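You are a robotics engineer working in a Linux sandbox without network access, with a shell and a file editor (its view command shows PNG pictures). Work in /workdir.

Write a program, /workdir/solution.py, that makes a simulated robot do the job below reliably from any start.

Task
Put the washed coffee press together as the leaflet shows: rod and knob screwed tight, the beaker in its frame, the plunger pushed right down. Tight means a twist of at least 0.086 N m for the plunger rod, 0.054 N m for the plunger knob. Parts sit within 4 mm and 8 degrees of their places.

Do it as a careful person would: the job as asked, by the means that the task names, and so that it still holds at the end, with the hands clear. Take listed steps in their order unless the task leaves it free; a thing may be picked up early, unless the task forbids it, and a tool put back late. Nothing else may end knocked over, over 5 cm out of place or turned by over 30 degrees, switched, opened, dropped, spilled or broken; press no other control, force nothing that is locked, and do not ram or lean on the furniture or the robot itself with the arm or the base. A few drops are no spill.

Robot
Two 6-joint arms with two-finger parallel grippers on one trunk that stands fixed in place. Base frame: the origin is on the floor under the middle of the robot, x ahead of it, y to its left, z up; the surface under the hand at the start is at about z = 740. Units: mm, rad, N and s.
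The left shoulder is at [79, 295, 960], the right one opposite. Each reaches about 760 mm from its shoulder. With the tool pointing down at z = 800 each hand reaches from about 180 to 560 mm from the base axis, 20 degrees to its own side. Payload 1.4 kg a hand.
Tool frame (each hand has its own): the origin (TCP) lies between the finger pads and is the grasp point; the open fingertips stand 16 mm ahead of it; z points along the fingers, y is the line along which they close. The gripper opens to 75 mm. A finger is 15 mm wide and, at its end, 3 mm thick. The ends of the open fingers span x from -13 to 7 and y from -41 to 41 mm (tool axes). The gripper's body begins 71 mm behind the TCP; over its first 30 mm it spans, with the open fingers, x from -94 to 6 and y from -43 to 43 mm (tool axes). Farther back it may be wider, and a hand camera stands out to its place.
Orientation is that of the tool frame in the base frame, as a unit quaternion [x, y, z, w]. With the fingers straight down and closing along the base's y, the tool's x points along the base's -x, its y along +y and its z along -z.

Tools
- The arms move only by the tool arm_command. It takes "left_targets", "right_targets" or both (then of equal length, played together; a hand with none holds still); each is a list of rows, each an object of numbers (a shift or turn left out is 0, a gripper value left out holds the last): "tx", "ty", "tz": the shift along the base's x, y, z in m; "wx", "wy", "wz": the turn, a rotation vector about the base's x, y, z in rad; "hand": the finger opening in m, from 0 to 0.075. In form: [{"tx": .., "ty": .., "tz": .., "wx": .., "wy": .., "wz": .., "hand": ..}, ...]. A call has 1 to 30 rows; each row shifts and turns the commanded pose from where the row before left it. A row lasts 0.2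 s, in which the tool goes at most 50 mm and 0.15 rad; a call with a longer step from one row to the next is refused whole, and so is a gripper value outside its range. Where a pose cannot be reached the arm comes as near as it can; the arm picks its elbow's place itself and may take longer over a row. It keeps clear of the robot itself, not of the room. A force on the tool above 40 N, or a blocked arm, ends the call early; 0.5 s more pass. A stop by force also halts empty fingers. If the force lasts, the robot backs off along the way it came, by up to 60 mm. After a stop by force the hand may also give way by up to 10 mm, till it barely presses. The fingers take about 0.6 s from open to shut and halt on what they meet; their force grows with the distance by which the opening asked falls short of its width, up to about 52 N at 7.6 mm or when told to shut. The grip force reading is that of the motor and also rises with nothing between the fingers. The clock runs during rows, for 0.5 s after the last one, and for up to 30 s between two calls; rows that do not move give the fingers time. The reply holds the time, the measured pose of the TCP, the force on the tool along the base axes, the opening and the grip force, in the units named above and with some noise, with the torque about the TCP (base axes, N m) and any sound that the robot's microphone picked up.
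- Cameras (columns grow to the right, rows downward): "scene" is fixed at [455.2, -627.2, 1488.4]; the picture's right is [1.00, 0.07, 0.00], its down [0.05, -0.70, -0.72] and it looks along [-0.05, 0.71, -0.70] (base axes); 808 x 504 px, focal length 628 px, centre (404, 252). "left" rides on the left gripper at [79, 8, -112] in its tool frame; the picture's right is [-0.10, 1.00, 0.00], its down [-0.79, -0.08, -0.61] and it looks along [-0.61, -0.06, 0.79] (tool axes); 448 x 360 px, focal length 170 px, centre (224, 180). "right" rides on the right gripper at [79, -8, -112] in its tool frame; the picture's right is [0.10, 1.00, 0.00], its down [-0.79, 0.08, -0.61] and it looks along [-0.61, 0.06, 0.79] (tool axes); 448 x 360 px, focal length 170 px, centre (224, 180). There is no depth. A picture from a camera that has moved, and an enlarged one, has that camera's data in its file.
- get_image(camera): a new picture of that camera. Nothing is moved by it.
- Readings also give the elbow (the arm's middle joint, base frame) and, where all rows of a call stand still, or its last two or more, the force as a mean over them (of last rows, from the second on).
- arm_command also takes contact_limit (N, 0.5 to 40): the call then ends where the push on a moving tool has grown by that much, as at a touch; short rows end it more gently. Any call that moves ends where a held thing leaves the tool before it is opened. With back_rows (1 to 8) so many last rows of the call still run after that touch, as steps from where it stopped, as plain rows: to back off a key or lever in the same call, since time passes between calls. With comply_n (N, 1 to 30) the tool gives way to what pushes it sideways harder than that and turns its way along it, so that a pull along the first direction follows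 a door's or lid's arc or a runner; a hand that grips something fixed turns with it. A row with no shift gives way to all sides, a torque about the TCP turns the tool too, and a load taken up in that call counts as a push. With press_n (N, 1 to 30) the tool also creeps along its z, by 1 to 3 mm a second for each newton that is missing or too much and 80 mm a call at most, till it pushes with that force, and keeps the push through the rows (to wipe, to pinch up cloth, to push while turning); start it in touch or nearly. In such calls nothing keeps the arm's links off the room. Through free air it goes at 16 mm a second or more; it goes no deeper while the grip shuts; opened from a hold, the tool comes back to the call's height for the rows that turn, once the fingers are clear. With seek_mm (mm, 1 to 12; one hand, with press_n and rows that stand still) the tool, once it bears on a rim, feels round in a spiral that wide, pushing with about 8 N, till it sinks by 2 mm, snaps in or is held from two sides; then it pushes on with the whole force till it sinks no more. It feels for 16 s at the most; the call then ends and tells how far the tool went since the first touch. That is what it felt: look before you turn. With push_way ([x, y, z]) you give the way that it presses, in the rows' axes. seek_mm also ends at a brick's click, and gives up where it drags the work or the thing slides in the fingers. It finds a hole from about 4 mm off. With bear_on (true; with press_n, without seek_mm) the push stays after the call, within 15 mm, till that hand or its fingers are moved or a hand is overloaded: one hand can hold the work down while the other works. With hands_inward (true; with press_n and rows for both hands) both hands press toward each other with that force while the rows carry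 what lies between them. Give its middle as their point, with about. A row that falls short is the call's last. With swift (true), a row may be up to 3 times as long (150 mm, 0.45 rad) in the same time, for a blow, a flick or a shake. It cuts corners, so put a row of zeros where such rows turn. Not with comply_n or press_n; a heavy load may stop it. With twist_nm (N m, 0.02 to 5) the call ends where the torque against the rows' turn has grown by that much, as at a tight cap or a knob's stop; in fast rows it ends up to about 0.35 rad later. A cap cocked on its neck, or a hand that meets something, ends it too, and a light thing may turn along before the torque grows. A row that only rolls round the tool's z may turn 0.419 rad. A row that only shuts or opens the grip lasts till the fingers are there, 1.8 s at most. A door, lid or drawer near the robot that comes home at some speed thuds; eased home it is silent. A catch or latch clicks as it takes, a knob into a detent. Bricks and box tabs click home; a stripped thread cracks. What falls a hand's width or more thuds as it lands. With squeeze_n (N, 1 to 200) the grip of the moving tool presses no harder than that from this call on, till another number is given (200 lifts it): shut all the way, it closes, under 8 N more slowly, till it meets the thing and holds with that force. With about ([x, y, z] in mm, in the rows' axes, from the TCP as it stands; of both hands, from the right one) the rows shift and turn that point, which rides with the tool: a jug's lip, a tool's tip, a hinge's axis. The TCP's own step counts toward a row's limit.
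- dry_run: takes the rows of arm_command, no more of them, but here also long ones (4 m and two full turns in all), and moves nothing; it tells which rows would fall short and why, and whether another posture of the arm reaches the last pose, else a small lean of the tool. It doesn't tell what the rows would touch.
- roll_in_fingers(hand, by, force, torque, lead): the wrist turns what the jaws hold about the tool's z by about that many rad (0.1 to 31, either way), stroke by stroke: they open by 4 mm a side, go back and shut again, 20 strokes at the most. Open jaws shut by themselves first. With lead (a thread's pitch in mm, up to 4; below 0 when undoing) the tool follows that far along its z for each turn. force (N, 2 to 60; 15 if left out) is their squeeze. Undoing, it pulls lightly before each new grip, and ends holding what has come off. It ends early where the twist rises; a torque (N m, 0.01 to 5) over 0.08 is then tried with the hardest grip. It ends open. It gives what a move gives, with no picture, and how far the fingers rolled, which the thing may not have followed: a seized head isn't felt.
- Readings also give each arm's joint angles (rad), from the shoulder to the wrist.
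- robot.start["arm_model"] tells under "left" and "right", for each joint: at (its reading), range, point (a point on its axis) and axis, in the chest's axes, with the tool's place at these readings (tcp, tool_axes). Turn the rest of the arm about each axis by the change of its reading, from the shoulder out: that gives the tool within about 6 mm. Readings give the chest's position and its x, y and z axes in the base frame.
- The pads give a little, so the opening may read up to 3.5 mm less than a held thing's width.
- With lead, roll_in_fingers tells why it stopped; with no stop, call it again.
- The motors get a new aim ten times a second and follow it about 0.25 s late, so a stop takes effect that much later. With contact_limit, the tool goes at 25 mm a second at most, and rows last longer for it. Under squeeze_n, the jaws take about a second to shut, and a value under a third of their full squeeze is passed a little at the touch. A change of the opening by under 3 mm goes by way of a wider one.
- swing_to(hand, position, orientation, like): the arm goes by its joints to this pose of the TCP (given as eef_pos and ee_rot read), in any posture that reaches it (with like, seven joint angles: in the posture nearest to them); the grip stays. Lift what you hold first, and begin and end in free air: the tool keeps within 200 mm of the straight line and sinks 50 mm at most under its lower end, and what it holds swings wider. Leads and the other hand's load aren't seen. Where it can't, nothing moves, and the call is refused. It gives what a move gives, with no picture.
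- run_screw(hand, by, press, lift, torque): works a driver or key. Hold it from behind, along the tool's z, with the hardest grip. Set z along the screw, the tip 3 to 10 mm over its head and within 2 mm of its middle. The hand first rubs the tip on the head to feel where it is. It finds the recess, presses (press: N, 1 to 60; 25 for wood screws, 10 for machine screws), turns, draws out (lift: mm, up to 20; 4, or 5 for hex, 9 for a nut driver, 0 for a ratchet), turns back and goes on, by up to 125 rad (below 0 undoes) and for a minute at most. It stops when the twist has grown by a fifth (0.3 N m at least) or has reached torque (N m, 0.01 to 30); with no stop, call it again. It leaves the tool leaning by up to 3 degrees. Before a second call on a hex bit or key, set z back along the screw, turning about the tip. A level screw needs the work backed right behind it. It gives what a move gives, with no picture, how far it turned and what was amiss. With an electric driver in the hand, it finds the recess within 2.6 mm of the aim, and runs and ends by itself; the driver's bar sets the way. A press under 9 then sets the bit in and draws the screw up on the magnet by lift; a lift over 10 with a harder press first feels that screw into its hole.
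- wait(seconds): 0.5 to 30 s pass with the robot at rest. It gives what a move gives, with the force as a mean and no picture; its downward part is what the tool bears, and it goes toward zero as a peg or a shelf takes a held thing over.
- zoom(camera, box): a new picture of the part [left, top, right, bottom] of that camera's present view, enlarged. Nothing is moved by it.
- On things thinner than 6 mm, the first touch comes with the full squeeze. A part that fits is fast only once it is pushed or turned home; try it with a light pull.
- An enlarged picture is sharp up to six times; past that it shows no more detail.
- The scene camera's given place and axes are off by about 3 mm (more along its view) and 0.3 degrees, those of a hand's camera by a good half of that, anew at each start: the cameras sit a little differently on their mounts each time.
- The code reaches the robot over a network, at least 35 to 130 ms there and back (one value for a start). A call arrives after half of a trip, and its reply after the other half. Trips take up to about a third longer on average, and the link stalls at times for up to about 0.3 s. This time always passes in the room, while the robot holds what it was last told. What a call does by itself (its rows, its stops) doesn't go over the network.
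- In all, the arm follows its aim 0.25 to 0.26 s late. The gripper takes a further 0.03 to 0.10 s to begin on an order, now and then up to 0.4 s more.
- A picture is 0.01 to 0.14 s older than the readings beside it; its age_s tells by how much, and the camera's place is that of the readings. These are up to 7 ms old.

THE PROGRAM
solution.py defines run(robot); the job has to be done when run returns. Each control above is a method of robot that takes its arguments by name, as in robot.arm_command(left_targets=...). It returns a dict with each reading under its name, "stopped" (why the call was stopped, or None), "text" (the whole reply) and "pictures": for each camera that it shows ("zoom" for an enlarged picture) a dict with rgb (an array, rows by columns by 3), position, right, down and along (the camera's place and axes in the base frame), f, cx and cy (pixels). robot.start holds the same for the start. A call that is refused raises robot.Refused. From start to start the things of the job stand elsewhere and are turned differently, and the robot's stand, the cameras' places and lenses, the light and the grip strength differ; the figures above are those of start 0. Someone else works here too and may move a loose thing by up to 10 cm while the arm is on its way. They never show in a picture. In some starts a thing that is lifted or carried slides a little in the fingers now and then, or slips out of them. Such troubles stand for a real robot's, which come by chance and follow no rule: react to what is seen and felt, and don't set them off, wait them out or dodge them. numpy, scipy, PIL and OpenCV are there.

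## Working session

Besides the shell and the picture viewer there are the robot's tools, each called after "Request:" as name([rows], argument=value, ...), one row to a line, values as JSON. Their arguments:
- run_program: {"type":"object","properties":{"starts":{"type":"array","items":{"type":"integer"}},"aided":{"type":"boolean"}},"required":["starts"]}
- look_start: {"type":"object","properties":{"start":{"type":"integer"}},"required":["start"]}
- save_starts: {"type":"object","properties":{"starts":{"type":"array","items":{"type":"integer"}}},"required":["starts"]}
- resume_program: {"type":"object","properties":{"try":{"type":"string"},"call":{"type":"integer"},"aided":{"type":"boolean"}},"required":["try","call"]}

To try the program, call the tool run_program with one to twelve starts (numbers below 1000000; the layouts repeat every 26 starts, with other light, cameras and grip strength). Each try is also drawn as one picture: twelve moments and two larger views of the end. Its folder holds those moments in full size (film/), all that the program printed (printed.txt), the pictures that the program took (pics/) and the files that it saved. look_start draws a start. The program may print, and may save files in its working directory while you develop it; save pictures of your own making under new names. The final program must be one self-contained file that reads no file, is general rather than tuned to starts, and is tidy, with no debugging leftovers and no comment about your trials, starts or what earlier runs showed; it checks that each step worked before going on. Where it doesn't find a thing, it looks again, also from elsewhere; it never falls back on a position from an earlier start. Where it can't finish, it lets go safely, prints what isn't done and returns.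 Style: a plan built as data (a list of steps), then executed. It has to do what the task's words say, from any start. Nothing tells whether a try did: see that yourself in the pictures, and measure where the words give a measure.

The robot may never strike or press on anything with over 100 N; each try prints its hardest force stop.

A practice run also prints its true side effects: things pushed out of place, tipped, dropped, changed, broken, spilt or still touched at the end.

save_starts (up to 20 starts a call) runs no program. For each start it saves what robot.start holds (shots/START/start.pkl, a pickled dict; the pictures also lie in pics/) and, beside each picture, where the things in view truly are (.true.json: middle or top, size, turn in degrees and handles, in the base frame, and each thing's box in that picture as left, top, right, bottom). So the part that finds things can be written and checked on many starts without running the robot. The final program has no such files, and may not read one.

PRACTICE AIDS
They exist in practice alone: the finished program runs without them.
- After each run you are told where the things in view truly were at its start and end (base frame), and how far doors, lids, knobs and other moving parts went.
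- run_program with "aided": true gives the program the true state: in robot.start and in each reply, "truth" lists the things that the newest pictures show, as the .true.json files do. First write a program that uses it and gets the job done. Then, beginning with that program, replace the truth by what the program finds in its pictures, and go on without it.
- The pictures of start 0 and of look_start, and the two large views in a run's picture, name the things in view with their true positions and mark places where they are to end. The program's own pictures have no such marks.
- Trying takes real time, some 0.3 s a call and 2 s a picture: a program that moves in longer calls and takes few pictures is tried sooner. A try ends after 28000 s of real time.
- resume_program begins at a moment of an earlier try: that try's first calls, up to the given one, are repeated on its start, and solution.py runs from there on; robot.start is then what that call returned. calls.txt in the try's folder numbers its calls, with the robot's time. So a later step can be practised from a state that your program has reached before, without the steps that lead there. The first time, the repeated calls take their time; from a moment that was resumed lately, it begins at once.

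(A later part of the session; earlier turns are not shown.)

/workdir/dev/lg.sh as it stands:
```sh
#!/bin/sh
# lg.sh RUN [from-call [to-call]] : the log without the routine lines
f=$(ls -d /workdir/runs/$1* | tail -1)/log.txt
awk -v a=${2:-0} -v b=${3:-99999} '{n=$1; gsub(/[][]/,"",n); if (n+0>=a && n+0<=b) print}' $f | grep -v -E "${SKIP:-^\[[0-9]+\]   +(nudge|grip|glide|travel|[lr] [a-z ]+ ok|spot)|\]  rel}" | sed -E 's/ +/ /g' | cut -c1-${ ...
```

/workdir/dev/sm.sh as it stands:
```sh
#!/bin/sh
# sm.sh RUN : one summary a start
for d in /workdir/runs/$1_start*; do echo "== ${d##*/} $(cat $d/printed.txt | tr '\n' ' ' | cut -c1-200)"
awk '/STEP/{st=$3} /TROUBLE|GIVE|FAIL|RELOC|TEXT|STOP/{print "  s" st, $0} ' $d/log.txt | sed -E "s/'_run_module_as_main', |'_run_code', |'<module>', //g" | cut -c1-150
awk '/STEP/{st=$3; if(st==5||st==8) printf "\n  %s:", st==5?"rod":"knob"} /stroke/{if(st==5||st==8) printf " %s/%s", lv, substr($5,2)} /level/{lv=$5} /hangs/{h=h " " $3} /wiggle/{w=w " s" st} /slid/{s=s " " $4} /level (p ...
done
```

Request:
run_program(starts=[221,222,223,224,225,226,227,228,229,230,231,232])

```text
start 221: the program ran to its end; ended at 869 s after 534 calls; force stops 0; side effects: none; picture: runs/054_start221/film.png
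truly, at the start (base frame, mm): cross plate middle [434.0, -78.0, 749.0], turned -26.0 degrees; mesh disc middle [435.0, 85.0, 759.0], turned -66.0 degrees; spring plate middle [521.0, 125.0, 760.0], turned -66.0 degrees; press lid middle [327.0, -82.0, 759.0], turned -127.0 degrees; glass beaker middle [401.0, -281.0, 799.0], turned 7.0 degrees; press frame middle [568.0, -168.0, 793.0], turned 56.0 degrees; plunger rod middle [594.0, 158.0, 822.0], turned -156.0 degrees; plunger knob middle [420.0, -197.0, 752.0], turned -16.0 degrees; drying board middle [508.0, 118.0, 749.0], turned -66.0 degrees; pizza box lid flap middle [485.0, 277.0, 741.0], turned to 0.0 degrees (shut 90.0, open 0.0); pizza box right lid wing middle [376.0, 387.0, 741.0], turned to 0.0 degrees (shut 90.0, open 0.0); tea towel middle [436.0, -507.0, 757.0]; pizza box lid middle [485.0, 391.0, 741.0], turned to 0.0 degrees (shut 90.0, open 0.0)
truly, at the end (base frame, mm): cross plate middle [552.0, -189.0, 758.0], turned -20.0 degrees; mesh disc middle [551.0, -189.0, 752.0], turned -131.0 degrees; spring plate middle [552.0, -189.0, 754.0], turned -159.0 degrees; press lid middle [552.0, -189.0, 871.0], turned 38.0 degrees; glass beaker middle [551.0, -189.0, 805.0], turned 60.0 degrees; press frame middle [566.0, -171.0, 793.0], turned 49.0 degrees; plunger rod middle [552.0, -189.0, 830.0], turned 153.0 degrees; plunger knob middle [552.0, -189.0, 909.0], turned 166.0 degrees; pizza box right lid wing middle [376.0, 387.0, 741.0], turned to 0.0 degrees (shut 90.0, open 0.0); pizza box lid flap middle [485.0, 277.0, 741.0], turned to 0.0 degrees (shut 90.0, open 0.0); pizza box lid middle [485.0, 391.0, 741.0], turned to 0.0 degrees (shut 90.0, open 0.0); pizza box right back ear middle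 [367.0, 510.0, 741.0], turned to 0.0 degrees (shut 90.0, open 0.0); tea towel middle [436.0, -507.0, 757.0]; drying board middle [508.0, 119.0, 749.0], turned -65.0 degrees; pizza box back wall middle [485.0, 509.0, 741.0], turned to -0.0 degrees (shut 90.0, open 0.0); pizza box left lid wing middle [594.0, 387.0, 741.0], turned to 0.0 degrees (shut 90.0, open 0.0)
truly, parts that move: pizza box lid flap turns from 90 (shut) to 0 (open) degrees: 0 at the start, 0 to 0 on the way, 0 at the end; pizza box right lid wing turns from 90 (shut) to 0 (open) degrees: 0 at the start, 0 to 0 on the way, 0 at the end; pizza box lid turns from 90 (shut) to 0 (open) degrees: 0 at the start, 0 to 0 on the way, 0 at the end; pizza box right back ear turns from 90 (shut) to 0 (open) degrees: 0 at the start, 0 to 0 on the way, 0 at the end; pizza box back wall turns from 90 (shut) to 0 (open) degrees: -0 at the start, -0 to -0 on the way, -0 at the end; pizza box left lid wing turns from 90 (shut) to 0 (open) degrees: 0 at the start, 0 to 0 on the way, 0 at the end; pizza box right side turns from 90 (shut) to 0 (open) degrees: 0 at the start, 0 to 0 on the way, 0 at the end; pizza box left back ear turns from 90 (shut) to 0 (open) degrees: 0 at the start, 0 to 0 on the way, 0 at the end

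start 222: the program ran to its end; ended at 997 s after 596 calls; force stops 0; side effects: none; picture: runs/054_start222/film.png
truly, at the start (base frame, mm): cross plate middle [341.0, -123.0, 749.0], turned -148.0 degrees; mesh disc middle [327.0, 145.0, 759.0], turned -72.0 degrees; spring plate middle [418.0, 174.0, 760.0], turned -72.0 degrees; press lid middle [411.0, -11.0, 759.0], turned -82.0 degrees; glass beaker middle [456.0, -233.0, 799.0], turned -143.0 degrees; press frame middle [549.0, -76.0, 793.0], turned 54.0 degrees; plunger rod middle [494.0, 199.0, 822.0], turned -162.0 degrees; plunger knob middle [299.0, -258.0, 752.0], turned 1.0 degrees; drying board middle [403.0, 170.0, 749.0], turned -72.0 degrees; pizza box lid flap middle [435.0, 327.0, 741.0], turned to 0.0 degrees (shut 90.0, open 0.0); pizza box right lid wing middle [326.0, 437.0, 741.0], turned to 0.0 degrees (shut 90.0, open 0.0); pizza box lid middle [435.0, 441.0, 741.0], turned to 0.0 degrees (shut 90.0, open 0.0); tea towel middle [386.0, -457.0, 757.0]
truly, at the end (base frame, mm): cross plate middle [532.0, -96.0, 758.0], turned 109.0 degrees; mesh disc middle [532.0, -97.0, 752.0], turned -175.0 degrees; spring plate middle [533.0, -97.0, 754.0], turned 129.0 degrees; press lid middle [532.0, -97.0, 871.0], turned 163.0 degrees; glass beaker middle [532.0, -96.0, 805.0], turned -147.0 degrees; press frame middle [547.0, -79.0, 793.0], turned 49.0 degrees; plunger rod middle [532.0, -96.0, 830.0], turned 40.0 degrees; plunger knob middle [532.0, -96.0, 909.0], turned -75.0 degrees; pizza box lid flap middle [435.0, 327.0, 741.0], turned to 0.0 degrees (shut 90.0, open 0.0); pizza box right lid wing middle [326.0, 437.0, 741.0], turned to 0.0 degrees (shut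 90.0, open 0.0); drying board middle [403.0, 170.0, 749.0], turned -72.0 degrees; tea towel middle [386.0, -457.0, 757.0]; pizza box lid middle [435.0, 441.0, 741.0], turned to 0.0 degrees (shut 90.0, open 0.0); pizza box right back ear middle [317.0, 560.0, 741.0], turned to 0.0 degrees (shut 90.0, open 0.0); pizza box left lid wing middle [544.0, 437.0, 741.0], turned to 0.0 degrees (shut 90.0, open 0.0); pizza box back wall middle [435.0, 559.0, 741.0], turned to -0.0 degrees (shut 90.0, open 0.0)
truly, parts that move: pizza box lid flap turns from 90 (shut) to 0 (open) degrees: 0 at the start, 0 to 0 on the way, 0 at the end; pizza box right lid wing turns from 90 (shut) to 0 (open) degrees: 0 at the start, 0 to 0 on the way, 0 at the end; pizza box lid turns from 90 (shut) to 0 (open) degrees: 0 at the start, 0 to 0 on the way, 0 at the end; pizza box right back ear turns from 90 (shut) to 0 (open) degrees: 0 at the start, 0 to 0 on the way, 0 at the end; pizza box left lid wing turns from 90 (shut) to 0 (open) degrees: 0 at the start, 0 to 0 on the way, 0 at the end; pizza box back wall turns from 90 (shut) to 0 (open) degrees: -0 at the start, -0 to -0 on the way, -0 at the end; pizza box left back ear turns from 90 (shut) to 0 (open) degrees: 0 at the start, 0 to 0 on the way, 0 at the end

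start 223: the program ran to its end; ended at 969 s after 559 calls; force stops 0; side effects: none; picture: runs/054_start223/film.png
truly, at the start (base frame, mm): cross plate middle [610.0, -84.0, 749.0], turned 99.0 degrees; mesh disc middle [397.0, 75.0, 759.0], turned -108.0 degrees; spring plate middle [487.0, 46.0, 760.0], turned -108.0 degrees; press lid middle [448.0, -113.0, 759.0], turned -158.0 degrees; glass beaker middle [580.0, -298.0, 799.0], turned 88.0 degrees; press frame middle [390.0, -235.0, 793.0], turned 164.0 degrees; plunger rod middle [563.0, 22.0, 822.0], turned 162.0 degrees; plunger knob middle [451.0, -354.0, 752.0], turned -38.0 degrees; drying board middle [473.0, 51.0, 749.0], turned -108.0 degrees; pizza box lid flap middle [485.0, 227.0, 741.0], turned to 0.0 degrees (shut 90.0, open 0.0); pizza box right lid wing middle [376.0, 337.0, 741.0], turned to 0.0 degrees (shut 90.0, open 0.0); tea towel middle [436.0, -557.0, 757.0]; pizza box lid middle [485.0, 341.0, 741.0], turned to 0.0 degrees (shut 90.0, open 0.0)
truly, at the end (base frame, mm): mesh disc middle [418.0, -246.0, 752.0], turned 170.0 degrees; spring plate middle [418.0, -245.0, 754.0], turned 161.0 degrees; press lid middle [417.0, -246.0, 871.0], turned 113.0 degrees; glass beaker middle [417.0, -246.0, 805.0], turned 52.0 degrees; press frame middle [395.0, -238.0, 793.0], turned 160.0 degrees; plunger rod middle [417.0, -246.0, 830.0], turned 58.0 degrees; plunger knob middle [417.0, -246.0, 909.0], turned -54.0 degrees; pizza box right lid wing middle [376.0, 337.0, 741.0], turned to 0.0 degrees (shut 90.0, open 0.0); pizza box right back ear middle [367.0, 460.0, 741.0], turned to 0.0 degrees (shut 90.0, open 0.0); pizza box lid middle [485.0, 341.0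, 741.0], turned to 0.0 degrees (shut 90.0, open 0.0); pizza box lid flap middle [485.0, 227.0, 741.0], turned to 0.0 degrees (shut 90.0, open 0.0); pizza box back wall middle [485.0, 459.0, 741.0], turned to -0.0 degrees (shut 90.0, open 0.0); tea towel middle [436.0, -557.0, 757.0]; pizza box right side middle [367.0, 581.0, 741.0], turned to 0.0 degrees (shut 90.0, open 0.0); pizza box left lid wing middle [594.0, 337.0, 741.0], turned to 0.0 degrees (shut 90.0, open 0.0); drying board middle [473.0, 50.0, 749.0], turned -108.0 degrees
truly, parts that move: pizza box lid flap turns from 90 (shut) to 0 (open) degrees: 0 at the start, 0 to 0 on the way, 0 at the end; pizza box right lid wing turns from 90 (shut) to 0 (open) degrees: 0 at the start, 0 to 0 on the way, 0 at the end; pizza box lid turns from 90 (shut) to 0 (open) degrees: 0 at the start, 0 to 0 on the way, 0 at the end; pizza box right back ear turns from 90 (shut) to 0 (open) degrees: 0 at the start, 0 to 0 on the way, 0 at the end; pizza box left lid wing turns from 90 (shut) to 0 (open) degrees: 0 at the start, 0 to 0 on the way, 0 at the end; pizza box back wall turns from 90 (shut) to 0 (open) degrees: -0 at the start, -0 to -0 on the way, -0 at the end; pizza box right side turns from 90 (shut) to 0 (open) degrees: 0 at the start, 0 to 0 on the way, 0 at the end; pizza box left back ear turns from 90 (shut) to 0 (open) degrees: 0 at the start, 0 to 0 on the way, 0 at the end

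start 224: the program ran to its end; ended at 966 s after 546 calls; force stops 0; side effects: none; picture: runs/054_start224/film.png
truly, at the start (base frame, mm): cross plate middle [453.0, -60.0, 749.0], turned -67.0 degrees; mesh disc middle [460.0, 73.0, 759.0], turned -82.0 degrees; spring plate middle [554.0, 86.0, 760.0], turned -82.0 degrees; press lid middle [455.0, -205.0, 759.0], turned -103.0 degrees; glass beaker middle [482.0, -343.0, 799.0], turned 71.0 degrees; press frame middle [596.0, -78.0, 793.0], turned 158.0 degrees; plunger rod middle [633.0, 97.0, 822.0], turned -172.0 degrees; plunger knob middle [405.0, -293.0, 752.0], turned -100.0 degrees; pizza box lid flap middle [485.0, 277.0, 741.0], turned to 0.0 degrees (shut 90.0, open 0.0); drying board middle [539.0, 84.0, 749.0], turned -82.0 degrees; pizza box right lid wing middle [376.0, 387.0, 741.0], turned to 0.0 degrees (shut 90.0, open 0.0); pizza box lid middle [485.0, 391.0, 741.0], turned to 0.0 degrees (shut 90.0, open 0.0)
truly, at the end (base frame, mm): cross plate middle [614.0, -89.0, 758.0], turned -152.0 degrees; mesh disc middle [614.0, -89.0, 752.0], turned -153.0 degrees; spring plate middle [614.0, -89.0, 754.0], turned -178.0 degrees; press lid middle [614.0, -90.0, 871.0], turned -146.0 degrees; glass beaker middle [614.0, -89.0, 805.0], turned 55.0 degrees; press frame middle [595.0, -79.0, 793.0], turned 152.0 degrees; plunger rod middle [614.0, -89.0, 830.0], turned 86.0 degrees; plunger knob middle [614.0, -89.0, 909.0], turned -95.0 degrees; pizza box right lid wing middle [376.0, 387.0, 741.0], turned to 0.0 degrees (shut 90.0, open 0.0); pizza box lid flap middle [485.0, 277.0, 741.0], turned to 0.0 degrees (shut 90.0, open 0.0); pizza box lid middle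 [485.0, 391.0, 741.0], turned to 0.0 degrees (shut 90.0, open 0.0); pizza box right back ear middle [367.0, 510.0, 741.0], turned to 0.0 degrees (shut 90.0, open 0.0); tea towel middle [436.0, -507.0, 757.0]; pizza box back wall middle [485.0, 509.0, 741.0], turned to -0.0 degrees (shut 90.0, open 0.0); pizza box left lid wing middle [594.0, 387.0, 741.0], turned to 0.0 degrees (shut 90.0, open 0.0); drying board middle [538.0, 82.0, 749.0], turned -83.0 degrees
truly, parts that move: pizza box lid flap turns from 90 (shut) to 0 (open) degrees: 0 at the start, 0 to 0 on the way, 0 at the end; pizza box right lid wing turns from 90 (shut) to 0 (open) degrees: 0 at the start, 0 to 0 on the way, 0 at the end; pizza box lid turns from 90 (shut) to 0 (open) degrees: 0 at the start, 0 to 0 on the way, 0 at the end; pizza box right back ear turns from 90 (shut) to 0 (open) degrees: 0 at the start, 0 to 0 on the way, 0 at the end; pizza box back wall turns from 90 (shut) to 0 (open) degrees: -0 at the start, -0 to -0 on the way, -0 at the end; pizza box left lid wing turns from 90 (shut) to 0 (open) degrees: 0 at the start, 0 to 0 on the way, 0 at the end; pizza box right side turns from 90 (shut) to 0 (open) degrees: 0 at the start, 0 to 0 on the way, 0 at the end; pizza box left back ear turns from 90 (shut) to 0 (open) degrees: 0 at the start, 0 to 0 on the way, 0 at the end

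start 225: the program ran to its end; ended at 1025 s after 625 calls; force stops 0; side effects: none; picture: runs/054_start225/film.png
truly, at the start (base frame, mm): cross plate middle [331.0, -75.0, 749.0], turned -109.0 degrees; mesh disc middle [316.0, 132.0, 759.0], turned -81.0 degrees; spring plate middle [409.0, 147.0, 760.0], turned -81.0 degrees; press lid middle [305.0, -237.0, 759.0], turned -92.0 degrees; glass beaker middle [518.0, -227.0, 799.0], turned -125.0 degrees; press frame middle [527.0, -31.0, 793.0], turned -173.0 degrees; plunger rod middle [488.0, 160.0, 822.0], turned -171.0 degrees; plunger knob middle [363.0, -151.0, 752.0], turned 153.0 degrees; drying board middle [394.0, 145.0, 749.0], turned -81.0 degrees; pizza box lid flap middle [435.0, 327.0, 741.0], turned to 0.0 degrees (shut 90.0, open 0.0); pizza box right lid wing middle [326.0, 437.0, 741.0], turned to 0.0 degrees (shut 90.0, open 0.0); tea towel middle [386.0, -457.0, 757.0]; pizza box lid middle [435.0, 441.0, 741.0], turned to 0.0 degrees (shut 90.0, open 0.0)
truly, at the end (base frame, mm): cross plate middle [550.0, -27.0, 758.0], turned -50.0 degrees; mesh disc middle [550.0, -28.0, 752.0], turned -59.0 degrees; spring plate middle [550.0, -28.0, 754.0], turned -79.0 degrees; press lid middle [550.0, -27.0, 871.0], turned -60.0 degrees; glass beaker middle [549.0, -27.0, 805.0], turned -121.0 degrees; press frame middle [527.0, -31.0, 793.0], turned -173.0 degrees; plunger rod middle [550.0, -27.0, 830.0], turned -170.0 degrees; plunger knob middle [550.0, -27.0, 909.0], turned -39.0 degrees; pizza box right lid wing middle [326.0, 437.0, 741.0], turned to 0.0 degrees (shut 90.0, open 0.0); pizza box lid flap middle [435.0, 327.0, 741.0], turned to 0.0 degrees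 (shut 90.0, open 0.0); tea towel middle [386.0, -457.0, 757.0]; drying board middle [394.0, 145.0, 749.0], turned -81.0 degrees; pizza box lid middle [435.0, 441.0, 741.0], turned to 0.0 degrees (shut 90.0, open 0.0); pizza box right back ear middle [317.0, 560.0, 741.0], turned to 0.0 degrees (shut 90.0, open 0.0); pizza box left lid wing middle [544.0, 437.0, 741.0], turned to 0.0 degrees (shut 90.0, open 0.0); pizza box back wall middle [435.0, 559.0, 741.0], turned to -0.0 degrees (shut 90.0, open 0.0)
truly, parts that move: pizza box lid flap turns from 90 (shut) to 0 (open) degrees: 0 at the start, 0 to 0 on the way, 0 at the end; pizza box right lid wing turns from 90 (shut) to 0 (open) degrees: 0 at the start, 0 to 0 on the way, 0 at the end; pizza box lid turns from 90 (shut) to 0 (open) degrees: 0 at the start, 0 to 0 on the way, 0 at the end; pizza box right back ear turns from 90 (shut) to 0 (open) degrees: 0 at the start, 0 to 0 on the way, 0 at the end; pizza box left lid wing turns from 90 (shut) to 0 (open) degrees: 0 at the start, 0 to 0 on the way, 0 at the end; pizza box back wall turns from 90 (shut) to 0 (open) degrees: -0 at the start, -0 to -0 on the way, -0 at the end

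start 226: the program ran to its end; ended at 2052 s after 1132 calls; force stops 0; side effects: none; picture: runs/054_start226/film.png
truly, at the start (base frame, mm): cross plate middle [398.0, -83.0, 749.0], turned -110.0 degrees; mesh disc middle [464.0, 131.0, 759.0], turned -105.0 degrees; spring plate middle [556.0, 107.0, 760.0], turned -105.0 degrees; press lid middle [412.0, -193.0, 759.0], turned 44.0 degrees; glass beaker middle [536.0, -265.0, 799.0], turned 66.0 degrees; press frame middle [589.0, -115.0, 793.0], turned 131.0 degrees; plunger rod middle [633.0, 87.0, 822.0], turned 165.0 degrees; plunger knob middle [447.0, -280.0, 752.0], turned -93.0 degrees; pizza box right back ear middle [417.0, 510.0, 741.0], turned to 0.0 degrees (shut 90.0, open 0.0); pizza box right lid wing middle [426.0, 387.0, 741.0], turned to 0.0 degrees (shut 90.0, open 0.0); pizza box right side middle [417.0, 631.0, 741.0], turned to 0.0 degrees (shut 90.0, open 0.0); pizza box lid middle [535.0, 391.0, 741.0], turned to 0.0 degrees (shut 90.0, open 0.0); pizza box back wall middle [535.0, 509.0, 741.0], turned to -0.0 degrees (shut 90.0, open 0.0); pizza box lid flap middle [535.0, 277.0, 741.0], turned to 0.0 degrees (shut 90.0, open 0.0); pizza box middle [535.0, 631.0, 741.0], turned 180.0 degrees; pizza box right front ear middle [418.0, 753.0, 741.0], turned to -0.0 degrees (shut 90.0, open 0.0)
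truly, at the end (base frame, mm): cross plate middle [603.0, -133.0, 758.0], turned -61.0 degrees; mesh disc middle [603.0, -134.0, 752.0], turned -85.0 degrees; spring plate middle [603.0, -134.0, 754.0], turned -87.0 degrees; press lid middle [602.0, -133.0, 871.0], turned 87.0 degrees; glass beaker middle [602.0, -134.0, 805.0], turned 139.0 degrees; press frame middle [588.0, -116.0, 793.0], turned 126.0 degrees; plunger rod middle [603.0, -133.0, 830.0], turned 173.0 degrees; plunger knob middle [603.0, -133.0, 909.0], turned -49.0 degrees; pizza box right lid wing middle [426.0, 387.0, 741.0], turned to 0.0 degrees (shut 90.0, open 0.0); pizza box lid flap middle [535.0, 277.0, 741.0], turned to 0.0 degrees (shut 90.0, open 0.0); pizza box right back ear middle [417.0, 510.0, 741.0], turned to 0.0 degrees (shut 90.0, open 0.0); pizza box lid middle [535.0, 391.0, 741.0], turned to 0.0 degrees (shut 90.0, open 0.0); tea towel middle [486.0, -507.0, 757.0]; drying board middle [541.0, 111.0, 749.0], turned -105.0 degrees; pizza box back wall middle [535.0, 509.0, 741.0], turned to -0.0 degrees (shut 90.0, open 0.0)
truly, parts that move: pizza box right back ear turns from 90 (shut) to 0 (open) degrees: 0 at the start, 0 to 0 on the way, 0 at the end; pizza box right lid wing turns from 90 (shut) to 0 (open) degrees: 0 at the start, 0 to 0 on the way, 0 at the end; pizza box right side turns from 90 (shut) to 0 (open) degrees: 0 at the start, 0 to 0 on the way, 0 at the end; pizza box lid turns from 90 (shut) to 0 (open) degrees: 0 at the start, 0 to 0 on the way, 0 at the end; pizza box back wall turns from 90 (shut) to 0 (open) degrees: -0 at the start, -0 to -0 on the way, -0 at the end; pizza box lid flap turns from 90 (shut) to 0 (open) degrees: 0 at the start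, 0 to 0 on the way, 0 at the end; pizza box right front ear turns from 90 (shut) to 0 (open) degrees: -0 at the start, -0 to -0 on the way, -0 at the end; pizza box left lid wing turns from 90 (shut) to 0 (open) degrees: 0 at the start, 0 to 0 on the way, 0 at the end
[1131] step 11 the plunger is not where it was

start 227: the program ran to its end; ended at 812 s after 485 calls; force stops 0; side effects: none; picture: runs/054_start227/film.png
truly, at the start (base frame, mm): cross plate middle [301.0, -58.0, 749.0], turned 83.0 degrees; mesh disc middle [385.0, 156.0, 759.0], turned -112.0 degrees; spring plate middle [473.0, 121.0, 760.0], turned -112.0 degrees; press lid middle [292.0, -164.0, 759.0], turned -172.0 degrees; glass beaker middle [460.0, -272.0, 799.0], turned 111.0 degrees; press frame middle [480.0, -44.0, 793.0], turned 102.0 degrees; plunger rod middle [547.0, 91.0, 822.0], turned 158.0 degrees; plunger knob middle [393.0, -198.0, 752.0], turned 83.0 degrees; drying board middle [459.0, 126.0, 749.0], turned -112.0 degrees; pizza box lid flap middle [435.0, 277.0, 741.0], turned to 0.0 degrees (shut 90.0, open 0.0); pizza box right lid wing middle [326.0, 387.0, 741.0], turned to 0.0 degrees (shut 90.0, open 0.0); pizza box lid middle [435.0, 391.0, 741.0], turned to 0.0 degrees (shut 90.0, open 0.0); pizza box left lid wing middle [544.0, 387.0, 741.0], turned to 0.0 degrees (shut 90.0, open 0.0); tea towel middle [386.0, -507.0, 757.0]
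truly, at the end (base frame, mm): cross plate middle [486.0, -66.0, 758.0], turned -174.0 degrees; mesh disc middle [486.0, -66.0, 752.0], turned -68.0 degrees; spring plate middle [485.0, -67.0, 754.0], turned -52.0 degrees; press lid middle [486.0, -66.0, 871.0], turned 93.0 degrees; glass beaker middle [485.0, -66.0, 805.0], turned 141.0 degrees; press frame middle [482.0, -44.0, 793.0], turned 97.0 degrees; plunger rod middle [486.0, -66.0, 830.0], turned -161.0 degrees; plunger knob middle [486.0, -66.0, 909.0], turned -2.0 degrees; pizza box right lid wing middle [326.0, 387.0, 741.0], turned to 0.0 degrees (shut 90.0, open 0.0); pizza box lid flap middle [435.0, 277.0, 741.0], turned to 0.0 degrees (shut 90.0, open 0.0); pizza box lid middle [435.0, 391.0, 741.0], turned to 0.0 degrees (shut 90.0, open 0.0); pizza box right back ear middle [317.0, 510.0, 741.0], turned to 0.0 degrees (shut 90.0, open 0.0); tea towel middle [386.0, -507.0, 757.0]; drying board middle [459.0, 126.0, 749.0], turned -112.0 degrees; pizza box back wall middle [435.0, 509.0, 741.0], turned to -0.0 degrees (shut 90.0, open 0.0); pizza box left lid wing middle [544.0, 387.0, 741.0], turned to 0.0 degrees (shut 90.0, open 0.0)
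truly, parts that move: pizza box lid flap turns from 90 (shut) to 0 (open) degrees: 0 at the start, 0 to 0 on the way, 0 at the end; pizza box right lid wing turns from 90 (shut) to 0 (open) degrees: 0 at the start, 0 to 0 on the way, 0 at the end; pizza box lid turns from 90 (shut) to 0 (open) degrees: 0 at the start, 0 to 0 on the way, 0 at the end; pizza box left lid wing turns from 90 (shut) to 0 (open) degrees: 0 at the start, 0 to 0 on the way, 0 at the end; pizza box right back ear turns from 90 (shut) to 0 (open) degrees: 0 at the start, 0 to 0 on the way, 0 at the end; pizza box back wall turns from 90 (shut) to 0 (open) degrees: -0 at the start, -0 to -0 on the way, -0 at the end; pizza box right side turns from 90 (shut) to 0 (open) degrees: 0 at the start, 0 to 0 on the way, 0 at the end; pizza box left back ear turns from 90 (shut) to 0 (open) degrees: 0 at the start, 0 to 0 on the way, 0 at the end

start 228: the program ran to its end; ended at 1097 s after 696 calls; force stops 0; side effects: none; picture: runs/054_start228/film.png
truly, at the start (base frame, mm): cross plate middle [279.0, -203.0, 749.0], turned 7.0 degrees; mesh disc middle [309.0, 137.0, 759.0], turned -93.0 degrees; spring plate middle [404.0, 131.0, 760.0], turned -93.0 degrees; press lid middle [269.0, -106.0, 759.0], turned 52.0 degrees; glass beaker middle [389.0, -218.0, 799.0], turned -2.0 degrees; press frame middle [484.0, -41.0, 793.0], turned -95.0 degrees; plunger rod middle [484.0, 126.0, 822.0], turned 177.0 degrees; plunger knob middle [366.0, -75.0, 752.0], turned -117.0 degrees; drying board middle [389.0, 132.0, 749.0], turned -93.0 degrees; pizza box lid flap middle [385.0, 327.0, 741.0], turned to 0.0 degrees (shut 90.0, open 0.0); tea towel middle [336.0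, -457.0, 757.0]; leaflet middle [666.0, -70.0, 873.0], turned -91.0 degrees; pizza box right lid wing middle [276.0, 437.0, 741.0], turned to 0.0 degrees (shut 90.0, open 0.0)
truly, at the end (base frame, mm): cross plate middle [480.0, -14.0, 758.0], turned 50.0 degrees; mesh disc middle [480.0, -14.0, 752.0], turned -91.0 degrees; spring plate middle [480.0, -14.0, 754.0], turned -113.0 degrees; press lid middle [480.0, -13.0, 871.0], turned -74.0 degrees; glass beaker middle [481.0, -14.0, 805.0], turned 14.0 degrees; press frame middle [483.0, -37.0, 793.0], turned -85.0 degrees; plunger rod middle [480.0, -14.0, 830.0], turned 159.0 degrees; plunger knob middle [480.0, -14.0, 909.0], turned 118.0 degrees; pizza box lid flap middle [385.0, 327.0, 741.0], turned to 0.0 degrees (shut 90.0, open 0.0); pizza box right lid wing middle [276.0, 437.0, 741.0], turned to 0.0 degrees (shut 90.0, open 0.0); tea towel middle [336.0, -457.0, 757.0]; pizza box lid middle [385.0, 441.0, 741.0], turned to 0.0 degrees (shut 90.0, open 0.0); drying board middle [389.0, 132.0, 749.0], turned -93.0 degrees; pizza box left lid wing middle [494.0, 437.0, 741.0], turned to 0.0 degrees (shut 90.0, open 0.0); pizza box back wall middle [385.0, 559.0, 741.0], turned to -0.0 degrees (shut 90.0, open 0.0); yellow napkin middle [577.0, -461.0, 755.0]
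truly, parts that move: pizza box lid flap turns from 90 (shut) to 0 (open) degrees: 0 at the start, 0 to 0 on the way, 0 at the end; pizza box right lid wing turns from 90 (shut) to 0 (open) degrees: 0 at the start, 0 to 0 on the way, 0 at the end; pizza box lid turns from 90 (shut) to 0 (open) degrees: 0 at the start, 0 to 0 on the way, 0 at the end; pizza box left lid wing turns from 90 (shut) to 0 (open) degrees: 0 at the start, 0 to 0 on the way, 0 at the end; pizza box back wall turns from 90 (shut) to 0 (open) degrees: -0 at the start, -0 to -0 on the way, -0 at the end; pizza box left back ear turns from 90 (shut) to 0 (open) degrees: 0 at the start, 0 to 0 on the way, 0 at the end; pizza box right back ear turns from 90 (shut) to 0 (open) degrees: 0 at the start, 0 to 0 on the way, 0 at the end

start 229: the program ran to its end; ended at 845 s after 523 calls; force stops 0; side effects: none; picture: runs/054_start229/film.png
truly, at the start (base frame, mm): cross plate middle [342.0, 54.0, 749.0], turned -158.0 degrees; mesh disc middle [325.0, 233.0, 759.0], turned -112.0 degrees; spring plate middle [413.0, 197.0, 760.0], turned -112.0 degrees; press lid middle [335.0, -55.0, 759.0], turned -28.0 degrees; glass beaker middle [478.0, -91.0, 799.0], turned -162.0 degrees; press frame middle [501.0, 38.0, 793.0], turned -89.0 degrees; plunger rod middle [488.0, 168.0, 822.0], turned 158.0 degrees; plunger knob middle [334.0, -153.0, 752.0], turned 175.0 degrees; drying board middle [399.0, 203.0, 749.0], turned -112.0 degrees; pizza box lid flap middle [435.0, 427.0, 741.0], turned to 0.0 degrees (shut 90.0, open 0.0); tea towel middle [386.0, -357.0, 757.0]; pizza box right lid wing middle [326.0, 537.0, 741.0], turned to 0.0 degrees (shut 90.0, open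 0.0); pizza box lid middle [435.0, 541.0, 741.0], turned to 0.0 degrees (shut 90.0, open 0.0)
truly, at the end (base frame, mm): cross plate middle [498.0, 64.0, 758.0], turned 19.0 degrees; mesh disc middle [497.0, 64.0, 752.0], turned 30.0 degrees; spring plate middle [497.0, 64.0, 754.0], turned 31.0 degrees; press lid middle [497.0, 64.0, 871.0], turned -40.0 degrees; glass beaker middle [497.0, 65.0, 805.0], turned -173.0 degrees; press frame middle [501.0, 42.0, 793.0], turned -80.0 degrees; plunger rod middle [498.0, 64.0, 830.0], turned -70.0 degrees; plunger knob middle [498.0, 64.0, 909.0], turned 171.0 degrees; tea towel middle [386.0, -357.0, 757.0]; drying board middle [399.0, 203.0, 749.0], turned -112.0 degrees; pizza box lid flap middle [435.0, 427.0, 741.0], turned to 0.0 degrees (shut 90.0, open 0.0); pizza box right lid wing middle [326.0, 537.0, 741.0], turned to 0.0 degrees (shut 90.0, open 0.0); pizza box lid middle [435.0, 541.0, 741.0], turned to 0.0 degrees (shut 90.0, open 0.0); yellow napkin middle [627.0, -361.0, 755.0]
truly, parts that move: pizza box lid flap turns from 90 (shut) to 0 (open) degrees: 0 at the start, 0 to 0 on the way, 0 at the end; pizza box right lid wing turns from 90 (shut) to 0 (open) degrees: 0 at the start, 0 to 0 on the way, 0 at the end; pizza box lid turns from 90 (shut) to 0 (open) degrees: 0 at the start, 0 to 0 on the way, 0 at the end; pizza box left lid wing turns from 90 (shut) to 0 (open) degrees: 0 at the start, 0 to 0 on the way, 0 at the end; pizza box right back ear turns from 90 (shut) to 0 (open) degrees: 0 at the start, 0 to 0 on the way, 0 at the end

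start 230: the program ran to its end; ended at 981 s after 591 calls; force stops 0; side effects: none; picture: runs/054_start230/film.png
truly, at the start (base frame, mm): cross plate middle [511.0, -278.0, 749.0], turned 156.0 degrees; mesh disc middle [396.0, 148.0, 759.0], turned -121.0 degrees; spring plate middle [477.0, 99.0, 760.0], turned -121.0 degrees; press lid middle [419.0, -176.0, 759.0], turned -27.0 degrees; glass beaker middle [645.0, -300.0, 799.0], turned 151.0 degrees; press frame middle [524.0, -93.0, 793.0], turned -94.0 degrees; plunger rod middle [546.0, 58.0, 822.0], turned 149.0 degrees; plunger knob middle [332.0, -282.0, 752.0], turned -38.0 degrees; pizza box right lid wing middle [376.0, 387.0, 741.0], turned to 0.0 degrees (shut 90.0, open 0.0); pizza box right back ear middle [367.0, 510.0, 741.0], turned to 0.0 degrees (shut 90.0, open 0.0); tea towel middle [436.0, -507.0, 757.0]; pizza box lid middle [485.0, 391.0, 741.0], turned to 0.0 degrees (shut 90.0, open 0.0); pizza box back wall middle [485.0, 509.0, 741.0], turned to -0.0 degrees (shut 90.0, open 0.0); pizza box right side middle [367.0, 631.0, 741.0], turned to 0.0 degrees (shut 90.0, open 0.0); pizza box lid flap middle [485.0, 277.0, 741.0], turned to 0.0 degrees (shut 90.0, open 0.0); pizza box middle [485.0, 631.0, 741.0], turned 180.0 degrees
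truly, at the end (base frame, mm): mesh disc middle [364.0, -36.0, 743.0], turned -140.0 degrees; spring plate middle [363.0, -36.0, 745.0], turned -148.0 degrees; press lid middle [364.0, -37.0, 771.0], turned 140.0 degrees; glass beaker middle [645.0, -300.0, 799.0], turned 151.0 degrees; press frame middle [524.0, -93.0, 793.0], turned -94.0 degrees; plunger rod middle [364.0, -37.0, 821.0], turned 86.0 degrees; plunger knob middle [364.0, -37.0, 900.0], turned 109.0 degrees; pizza box right lid wing middle [376.0, 387.0, 741.0], turned to 0.0 degrees (shut 90.0, open 0.0); pizza box lid flap middle [485.0, 277.0, 741.0], turned to 0.0 degrees (shut 90.0, open 0.0); pizza box lid middle [485.0, 391.0, 741.0], turned to 0.0 degrees (shut 90.0, open 0.0); pizza box right back ear middle [367.0, 510.0, 741.0], turned to 0.0 degrees (shut 90.0, open 0.0); tea towel middle [436.0, -507.0, 757.0]; drying board middle [464.0, 107.0, 749.0], turned -121.0 degrees; pizza box back wall middle [485.0, 509.0, 741.0], turned to -0.0 degrees (shut 90.0, open 0.0); pizza box left lid wing middle [594.0, 387.0, 741.0], turned to 0.0 degrees (shut 90.0, open 0.0); pizza box right side middle [367.0, 631.0, 741.0], turned to 0.0 degrees (shut 90.0, open 0.0)
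truly, parts that move: pizza box right lid wing turns from 90 (shut) to 0 (open) degrees: 0 at the start, 0 to 0 on the way, 0 at the end; pizza box right back ear turns from 90 (shut) to 0 (open) degrees: 0 at the start, 0 to 0 on the way, 0 at the end; pizza box lid turns from 90 (shut) to 0 (open) degrees: 0 at the start, 0 to 0 on the way, 0 at the end; pizza box back wall turns from 90 (shut) to 0 (open) degrees: -0 at the start, -0 to -0 on the way, -0 at the end; pizza box right side turns from 90 (shut) to 0 (open) degrees: 0 at the start, 0 to 0 on the way, 0 at the end; pizza box lid flap turns from 90 (shut) to 0 (open) degrees: 0 at the start, 0 to 0 on the way, 0 at the end; pizza box left lid wing turns from 90 (shut) to 0 (open) degrees: 0 at the start, 0 to 0 on the way, 0 at the end
[590] step 9 no way to take the beaker

start 231: the program ran to its end; ended at 915 s after 567 calls; force stops 0; side effects: none; picture: runs/054_start231/film.png
truly, at the start (base frame, mm): cross plate middle [475.0, 116.0, 749.0], turned 72.0 degrees; mesh disc middle [487.0, 250.0, 759.0], turned -76.0 degrees; spring plate middle [579.0, 272.0, 760.0], turned -76.0 degrees; press lid middle [396.0, -24.0, 759.0], turned -78.0 degrees; glass beaker middle [492.0, -152.0, 799.0], turned 75.0 degrees; press frame middle [619.0, 44.0, 793.0], turned -26.0 degrees; plunger rod middle [657.0, 291.0, 822.0], turned -166.0 degrees; plunger knob middle [496.0, 40.0, 752.0], turned 145.0 degrees; tea towel middle [486.0, -357.0, 757.0]; pizza box right lid wing middle [426.0, 537.0, 741.0], turned to 0.0 degrees (shut 90.0, open 0.0); pizza box right back ear middle [418.0, 660.0, 741.0], turned to 0.0 degrees (shut 90.0, open 0.0); pizza box lid middle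 [535.0, 541.0, 741.0], turned to 0.0 degrees (shut 90.0, open 0.0); pizza box lid flap middle [535.0, 427.0, 741.0], turned to 0.0 degrees (shut 90.0, open 0.0); pizza box right side middle [417.0, 781.0, 741.0], turned to 0.0 degrees (shut 90.0, open 0.0); pizza box back wall middle [535.0, 659.0, 741.0], turned to -0.0 degrees (shut 90.0, open 0.0)
truly, at the end (base frame, mm): cross plate middle [597.0, 56.0, 758.0], turned -101.0 degrees; mesh disc middle [598.0, 56.0, 752.0], turned 42.0 degrees; press lid middle [597.0, 56.0, 871.0], turned -62.0 degrees; glass beaker middle [597.0, 55.0, 805.0], turned 94.0 degrees; press frame middle [617.0, 45.0, 793.0], turned -26.0 degrees; plunger rod middle [597.0, 56.0, 830.0], turned -32.0 degrees; plunger knob middle [597.0, 56.0, 909.0], turned 148.0 degrees; tea towel middle [486.0, -357.0, 757.0]; pizza box right lid wing middle [426.0, 537.0, 741.0], turned to 0.0 degrees (shut 90.0, open 0.0); drying board middle [565.0, 268.0, 749.0], turned -77.0 degrees; pizza box lid flap middle [535.0, 427.0, 741.0], turned to 0.0 degrees (shut 90.0, open 0.0)
truly, parts that move: pizza box right lid wing turns from 90 (shut) to 0 (open) degrees: 0 at the start, 0 to 0 on the way, 0 at the end; pizza box right back ear turns from 90 (shut) to 0 (open) degrees: 0 at the start, 0 to 0 on the way, 0 at the end; pizza box lid turns from 90 (shut) to 0 (open) degrees: 0 at the start, 0 to 0 on the way, 0 at the end; pizza box lid flap turns from 90 (shut) to 0 (open) degrees: 0 at the start, 0 to 0 on the way, 0 at the end; pizza box right side turns from 90 (shut) to 0 (open) degrees: 0 at the start, 0 to 0 on the way, 0 at the end; pizza box back wall turns from 90 (shut) to 0 (open) degrees: -0 at the start, -0 to -0 on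 the way, -0 at the end; pizza box left lid wing turns from 90 (shut) to 0 (open) degrees: 0 at the start, 0 to 0 on the way, 0 at the end; pizza box left back ear turns from 90 (shut) to 0 (open) degrees: 0 at the start, 0 to 0 on the way, 0 at the end

start 232: the program ran to its end; ended at 1065 s after 625 calls; force stops 0; side effects: none; picture: runs/054_start232/film.png
truly, at the start (base frame, mm): cross plate middle [602.0, 92.0, 749.0], turned -77.0 degrees; mesh disc middle [288.0, 135.0, 759.0], turned -44.0 degrees; spring plate middle [354.0, 203.0, 760.0], turned -44.0 degrees; press lid middle [484.0, -197.0, 759.0], turned 171.0 degrees; glass beaker middle [592.0, -112.0, 799.0], turned 62.0 degrees; press frame middle [427.0, 37.0, 793.0], turned -15.0 degrees; plunger rod middle [410.0, 260.0, 822.0], turned -134.0 degrees; plunger knob middle [346.0, -23.0, 752.0], turned 127.0 degrees; drying board middle [344.0, 192.0, 749.0], turned -44.0 degrees; pizza box lid flap middle [182.0, 292.0, 741.0], turned to 0.0 degrees (shut 90.0, open 0.0); leaflet middle [632.0, 301.0, 873.0], turned -41.0 degrees; pizza box left lid wing middle [181.0, 447.0, 741.0], turned to 0.0 degrees (shut 90.0, open 0.0); pizza box lid middle [101.0, 372.0, 741.0], turned to 0.0 degrees (shut 90.0, open 0.0)
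truly, at the end (base frame, mm): cross plate middle [403.0, 39.0, 758.0], turned -45.0 degrees; mesh disc middle [403.0, 40.0, 752.0], turned 54.0 degrees; spring plate middle [402.0, 40.0, 754.0], turned 35.0 degrees; press lid middle [403.0, 39.0, 871.0], turned 39.0 degrees; glass beaker middle [403.0, 40.0, 805.0], turned 55.0 degrees; press frame middle [424.0, 37.0, 793.0], turned -7.0 degrees; plunger rod middle [403.0, 39.0, 830.0], turned -132.0 degrees; plunger knob middle [403.0, 39.0, 909.0], turned -5.0 degrees; pizza box lid flap middle [182.0, 292.0, 741.0], turned to 0.0 degrees (shut 90.0, open 0.0); drying board middle [343.0, 192.0, 749.0], turned -44.0 degrees; pizza box left lid wing middle [181.0, 447.0, 741.0], turned to 0.0 degrees (shut 90.0, open 0.0); pizza box lid middle [101.0, 372.0, 741.0], turned to 0.0 degrees (shut 90.0, open 0.0); pizza box left back ear middle [101.0, 539.0, 741.0], turned to 0.0 degrees (shut 90.0, open 0.0); leaflet middle [632.0, 301.0, 873.0], turned -41.0 degrees
truly, parts that move: pizza box lid flap turns from 90 (shut) to 0 (open) degrees: 0 at the start, 0 to 0 on the way, 0 at the end; pizza box left lid wing turns from 90 (shut) to 0 (open) degrees: 0 at the start, 0 to 0 on the way, 0 at the end; pizza box lid turns from 90 (shut) to 0 (open) degrees: 0 at the start, 0 to 0 on the way, 0 at the end; pizza box left back ear turns from 90 (shut) to 0 (open) degrees: 0 at the start, 0 to 0 on the way, 0 at the end
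```

```bash
cd /workdir; dev/sm.sh 054 | grep -v -E '^  (rod|knob):' | cut -c1-150 | awk '/plunger is not where|RELOCATE plunger|no way to take the beaker/{if(++c[substr($0,index($0,"]"),30)]>1) next} {print}'; grep -h -E 'LID DROP' runs/054*/log.txt | awk '{printf "%s ", $4}'
```

```text
== 054_start221 
  hangs True True | wiggle | slid slide 47.8 1.2 4.3 | levels 2.2 3.4 11.8 1.2 5.4
== 054_start222 
  s3 [159] RELOCATE spring plate
  hangs True True | wiggle | slid slide 49.0 1.0 4.1 | levels 2.5 3.2 11.9 1.1 4.8
== 054_start223 
  hangs True True | wiggle | slid slide 49.1 -1.3 14.2 | levels 2.8 3.2 13.3 1.9 5.0
== 054_start224 
  s3 [132] RELOCATE spring plate
  hangs True True | wiggle | slid slide 47.8 1.6 5.4 | levels 2.7 3.3 13.1 2.1 5.0
== 054_start225 
  s5 [268] TROUBLE the rod is not seen on its thread ['tighten']
  hangs True True | wiggle | slid slide 46.3 -0.3 10.9 | levels 2.5 3.4 12.4 1.8 5.1
== 054_start226 [1131] step 11 the plunger is not where it was 
  s11 [583]   TEXT right hand out of reach, approached as far as the arm can: row 1 (row 1: the arm can't take that pose from this posture; short by 0
  s11 [584] TROUBLE the right arm fell short ['seat_beaker', 'stack', 'leave', 'release', 'grip', 'command']
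  s11 [602] TROUBLE the hanging plunger does not stand where it was put ['recover', 'get_clear', 'lose_beaker', 'put_back', 'set_down']
  s11 [686] RELOCATE plunger
  s11 [687] TROUBLE the plunger is not where it was ['seat_beaker', 'sink_plunger', 'insert', 'present', 'pick', 'relocate']
  s11 [1131] GIVE UP the plunger is not where it was
  hangs True True | wiggle | slid slide 48.0 0.5 6.8 | levels 2.4 3.3 17.3 13.0 1.9
== 054_start227 
  hangs True True | wiggle | slid slide 47.8 0.4 10.1 | levels 3.0 3.2 13.2 1.3 5.0
== 054_start228 
  s6 [317] RELOCATE lid
  s6 [318] TROUBLE the lid is not where it was ['stack', 'insert', 'present', 'pick', 'relocate']
  hangs True True | wiggle s10 | slid slide 47.8 1.3 4.2 | levels 3.4 3.4 13.3 1.8 5.1
== 054_start229 
  hangs True True | wiggle | slid slide 48.1 -1.0 8.5 | levels 2.5 3.4 10.8 1.0 5.0
== 054_start230 [590] step 9 no way to take the beaker 
  s9 [504] TROUBLE no way to take the beaker ['make_room', 'pick', 'choose_grasp']
  s9 [590] GIVE UP no way to take the beaker
  hangs True True | wiggle | slid slide 48.9 | levels 2.4 3.2 11.2
== 054_start231 
  s7 [323] TROUBLE the knob has not caught the thread ['start_thread']
  hangs True False False True | wiggle | slid slide 49.0 0.9 5.4 | levels 2.5 3.3 11.4 0.9 6.7
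== 054_start232 
  hangs True True | wiggle s10 | slid slide 49.5 -1.5 6.2 | levels 3.3 3.3 17.6 12.0 1.0 6.0
0 2 0 2 2 2 0 0 0 0 0 
```

```bash
cd /workdir; SKIP='nudge|spot' W=330 dev/lg.sh 054_start226 578 603; grep -E 'grasp beaker' runs/054_start226/log.txt runs/050_start22/log.txt; SKIP='nudge|spot' W=200 dev/lg.sh 054_start230 500 506; sed -n 1,200p src/a_geometry.py | grep -n -E 'LOWEST|HIGHEST'; cat dev/mock.py
```

```text
[578] l frame ok q0.59 n94 s1.2 sd2.0 [-0.3 -0.2 -0. ]
[578] l beaker ok q0.33 n52 s0.3 sd2.9 [-0. -0.1 -0. ]
[579] r frame ok q0.47 n72 s2.2 sd1.1 [-0.6 0.1 0. ]
[579] r beaker ok q0.46 n47 s0.7 sd1.0 [-0.1 -0.1 -0. ]
[579] rel [-0.6 -0.9 -6.8] lean [-0.1 -1.3]
[579] inserted
[580] glide r miss [ 1.9 -0.8 0.6 -0. -0.1 -0.1]
[581] glide r miss [ 0.9 0.1 1.2 0.1 -0. 0.1]
[581] slid to 6.8 0.1
[583] TEXT right hand out of reach, approached as far as the arm can: row 1 (row 1: the arm can't take that pose from this posture; short by 0.0 mm and 0.052 rad)
[584] TROUBLE the right arm fell short ['<module>', 'seat_beaker', 'stack', 'leave', 'release', 'grip', 'command']
[584] RECOVER
[586] grip l 41.4 -> 41.5
[588] glide r miss [ -4.5 -0.6 -12.6 -0.2 2.2 -0.1]
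[589] glide r miss [ -1. -1. -11.5 -0.4 1.8 -0.3]
[590] glide r miss [ -4. -0.6 -15.6 -0.4 2.3 -0.2]
[591] r beaker NO q0.19 n145 s-1.0 sd0.6 
[592] r beaker NO q0.19 n146 s-1.0 sd0.6 
[592] LOSE BEAKER 74.9
[592] SET DOWN hanging plunger [ 538. -164. 740.]
[596] travel r [ 529.7 -162.2 909.9] miss [-2.1 1.4 -8.6 -0.7 1.7 0.6]
[597] r hangin NO q0.13 n282 s-1.0 sd9.5 
[598] glide r miss [-4.1 -0.8 -7.7 -0.6 1.4 0.1]
[600] grip r 75.0 -> 74.9
[601] glide r miss [ 0.6 1.9 0.2 0.1 -0.4 -0. ]
[602] r hangin NO q0.21 n526 s-1.0 sd4.9 
[602] TROUBLE the hanging plunger does not stand where it was put ['recover', 'get_clear', 'lose_beaker', 'put_back', 'set_down']
runs/054_start226/log.txt:[527] grasp beaker right tilt 1.18 [  4.3  33.9 135.5 -57.    0.    0. ]
runs/050_start22/log.txt:[572] grasp beaker right tilt 1.22 [ -0.8  45.8 111.7 -47.4   0.    0. ]
runs/050_start22/log.txt:[629] grasp beaker left tilt 1.18 [-47.4  32.9 137.9 -58.4   0.    0. ]
runs/050_start22/log.txt:[635] grasp beaker left tilt 1.18 [-47.5  33.4 136.7 -57.7  -0.    0. ]
runs/050_start22/log.txt:[681] grasp beaker left tilt 1.18 [-47.8  33.3 136.8 -57.8  -0.   -0. ]
[500] stroke 3.0 twist 0.25
[501] grip r 44.6 -> 44.2
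[503] glide r miss [-1.3 0.1 2.3 0.2 -0.2 0. ]
[504] r cross ok q0.55 n229 s3.0 sd2.7 [ 5.7 -0.6 0. ]
[504] r knob ok q0.77 n90 s1.4 sd1.6 [ 0.4 -0.8 -1.4]
[504] level knob True 146.6 [362.9 -43.4]
[504] STEP 9 bring the beaker nearer if it stands far off t 829.5 14:38:27
[504] TROUBLE no way to take the beaker ['_run_module_as_main', '_run_code', '<module>', 'make_room', 'pick', 'choose_grasp']
[504] RECOVER
[506] grip l 41.6 -> 41.4
91:LOWEST = np.array([-2.2, -1.2, 0.5, -1.45, -1.3, -1.95])
92:HIGHEST = np.array([2.2, 1.9, 2.9, 1.45, 1.3, 1.95])
"""Plans offline from true layouts, with an ideal robot."""
import pickle,glob,json,sys
import press as P; from press import *
from vis import true_base
SHORT={'cross plate':'cross','mesh disc':'mesh','spring plate':'spring'}
def layout(s):
    th={}
    for f in glob.glob(f'/workdir/shots/{s}/**/*.true.json',recursive=True):
        d=json.load(open(f)); th.update({t['name']:t for t in (d['things'] if isinstance(d,dict) else d)})
    return th
class Fake:
    class Refused(Exception): pass
def make(s):
    r=Fake(); r.start=pickle.load(open(f'/workdir/shots/{s}/start.pkl','rb')); job=Job(r); th=layout(s)
    for n,t in job.things.items():
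        t.put(frame([*true_base(th,SHORT.get(n,n))[:2],TABLE+t.shape.rest]),spread(.3,.1,.003)); t.merit=2
    a=np.radians(th['press frame']['yaw']); job.things['frame'].handle=np.array([np.cos(a),np.sin(a),0])
    job.seek=lambda *a:None; job.survey()
    job.wood[:]=CELLS[...,0]>min(t.foot[0] for t in job.things.values())-40
    for arm in job.arms: arm.note(arm.home)
    return job
```

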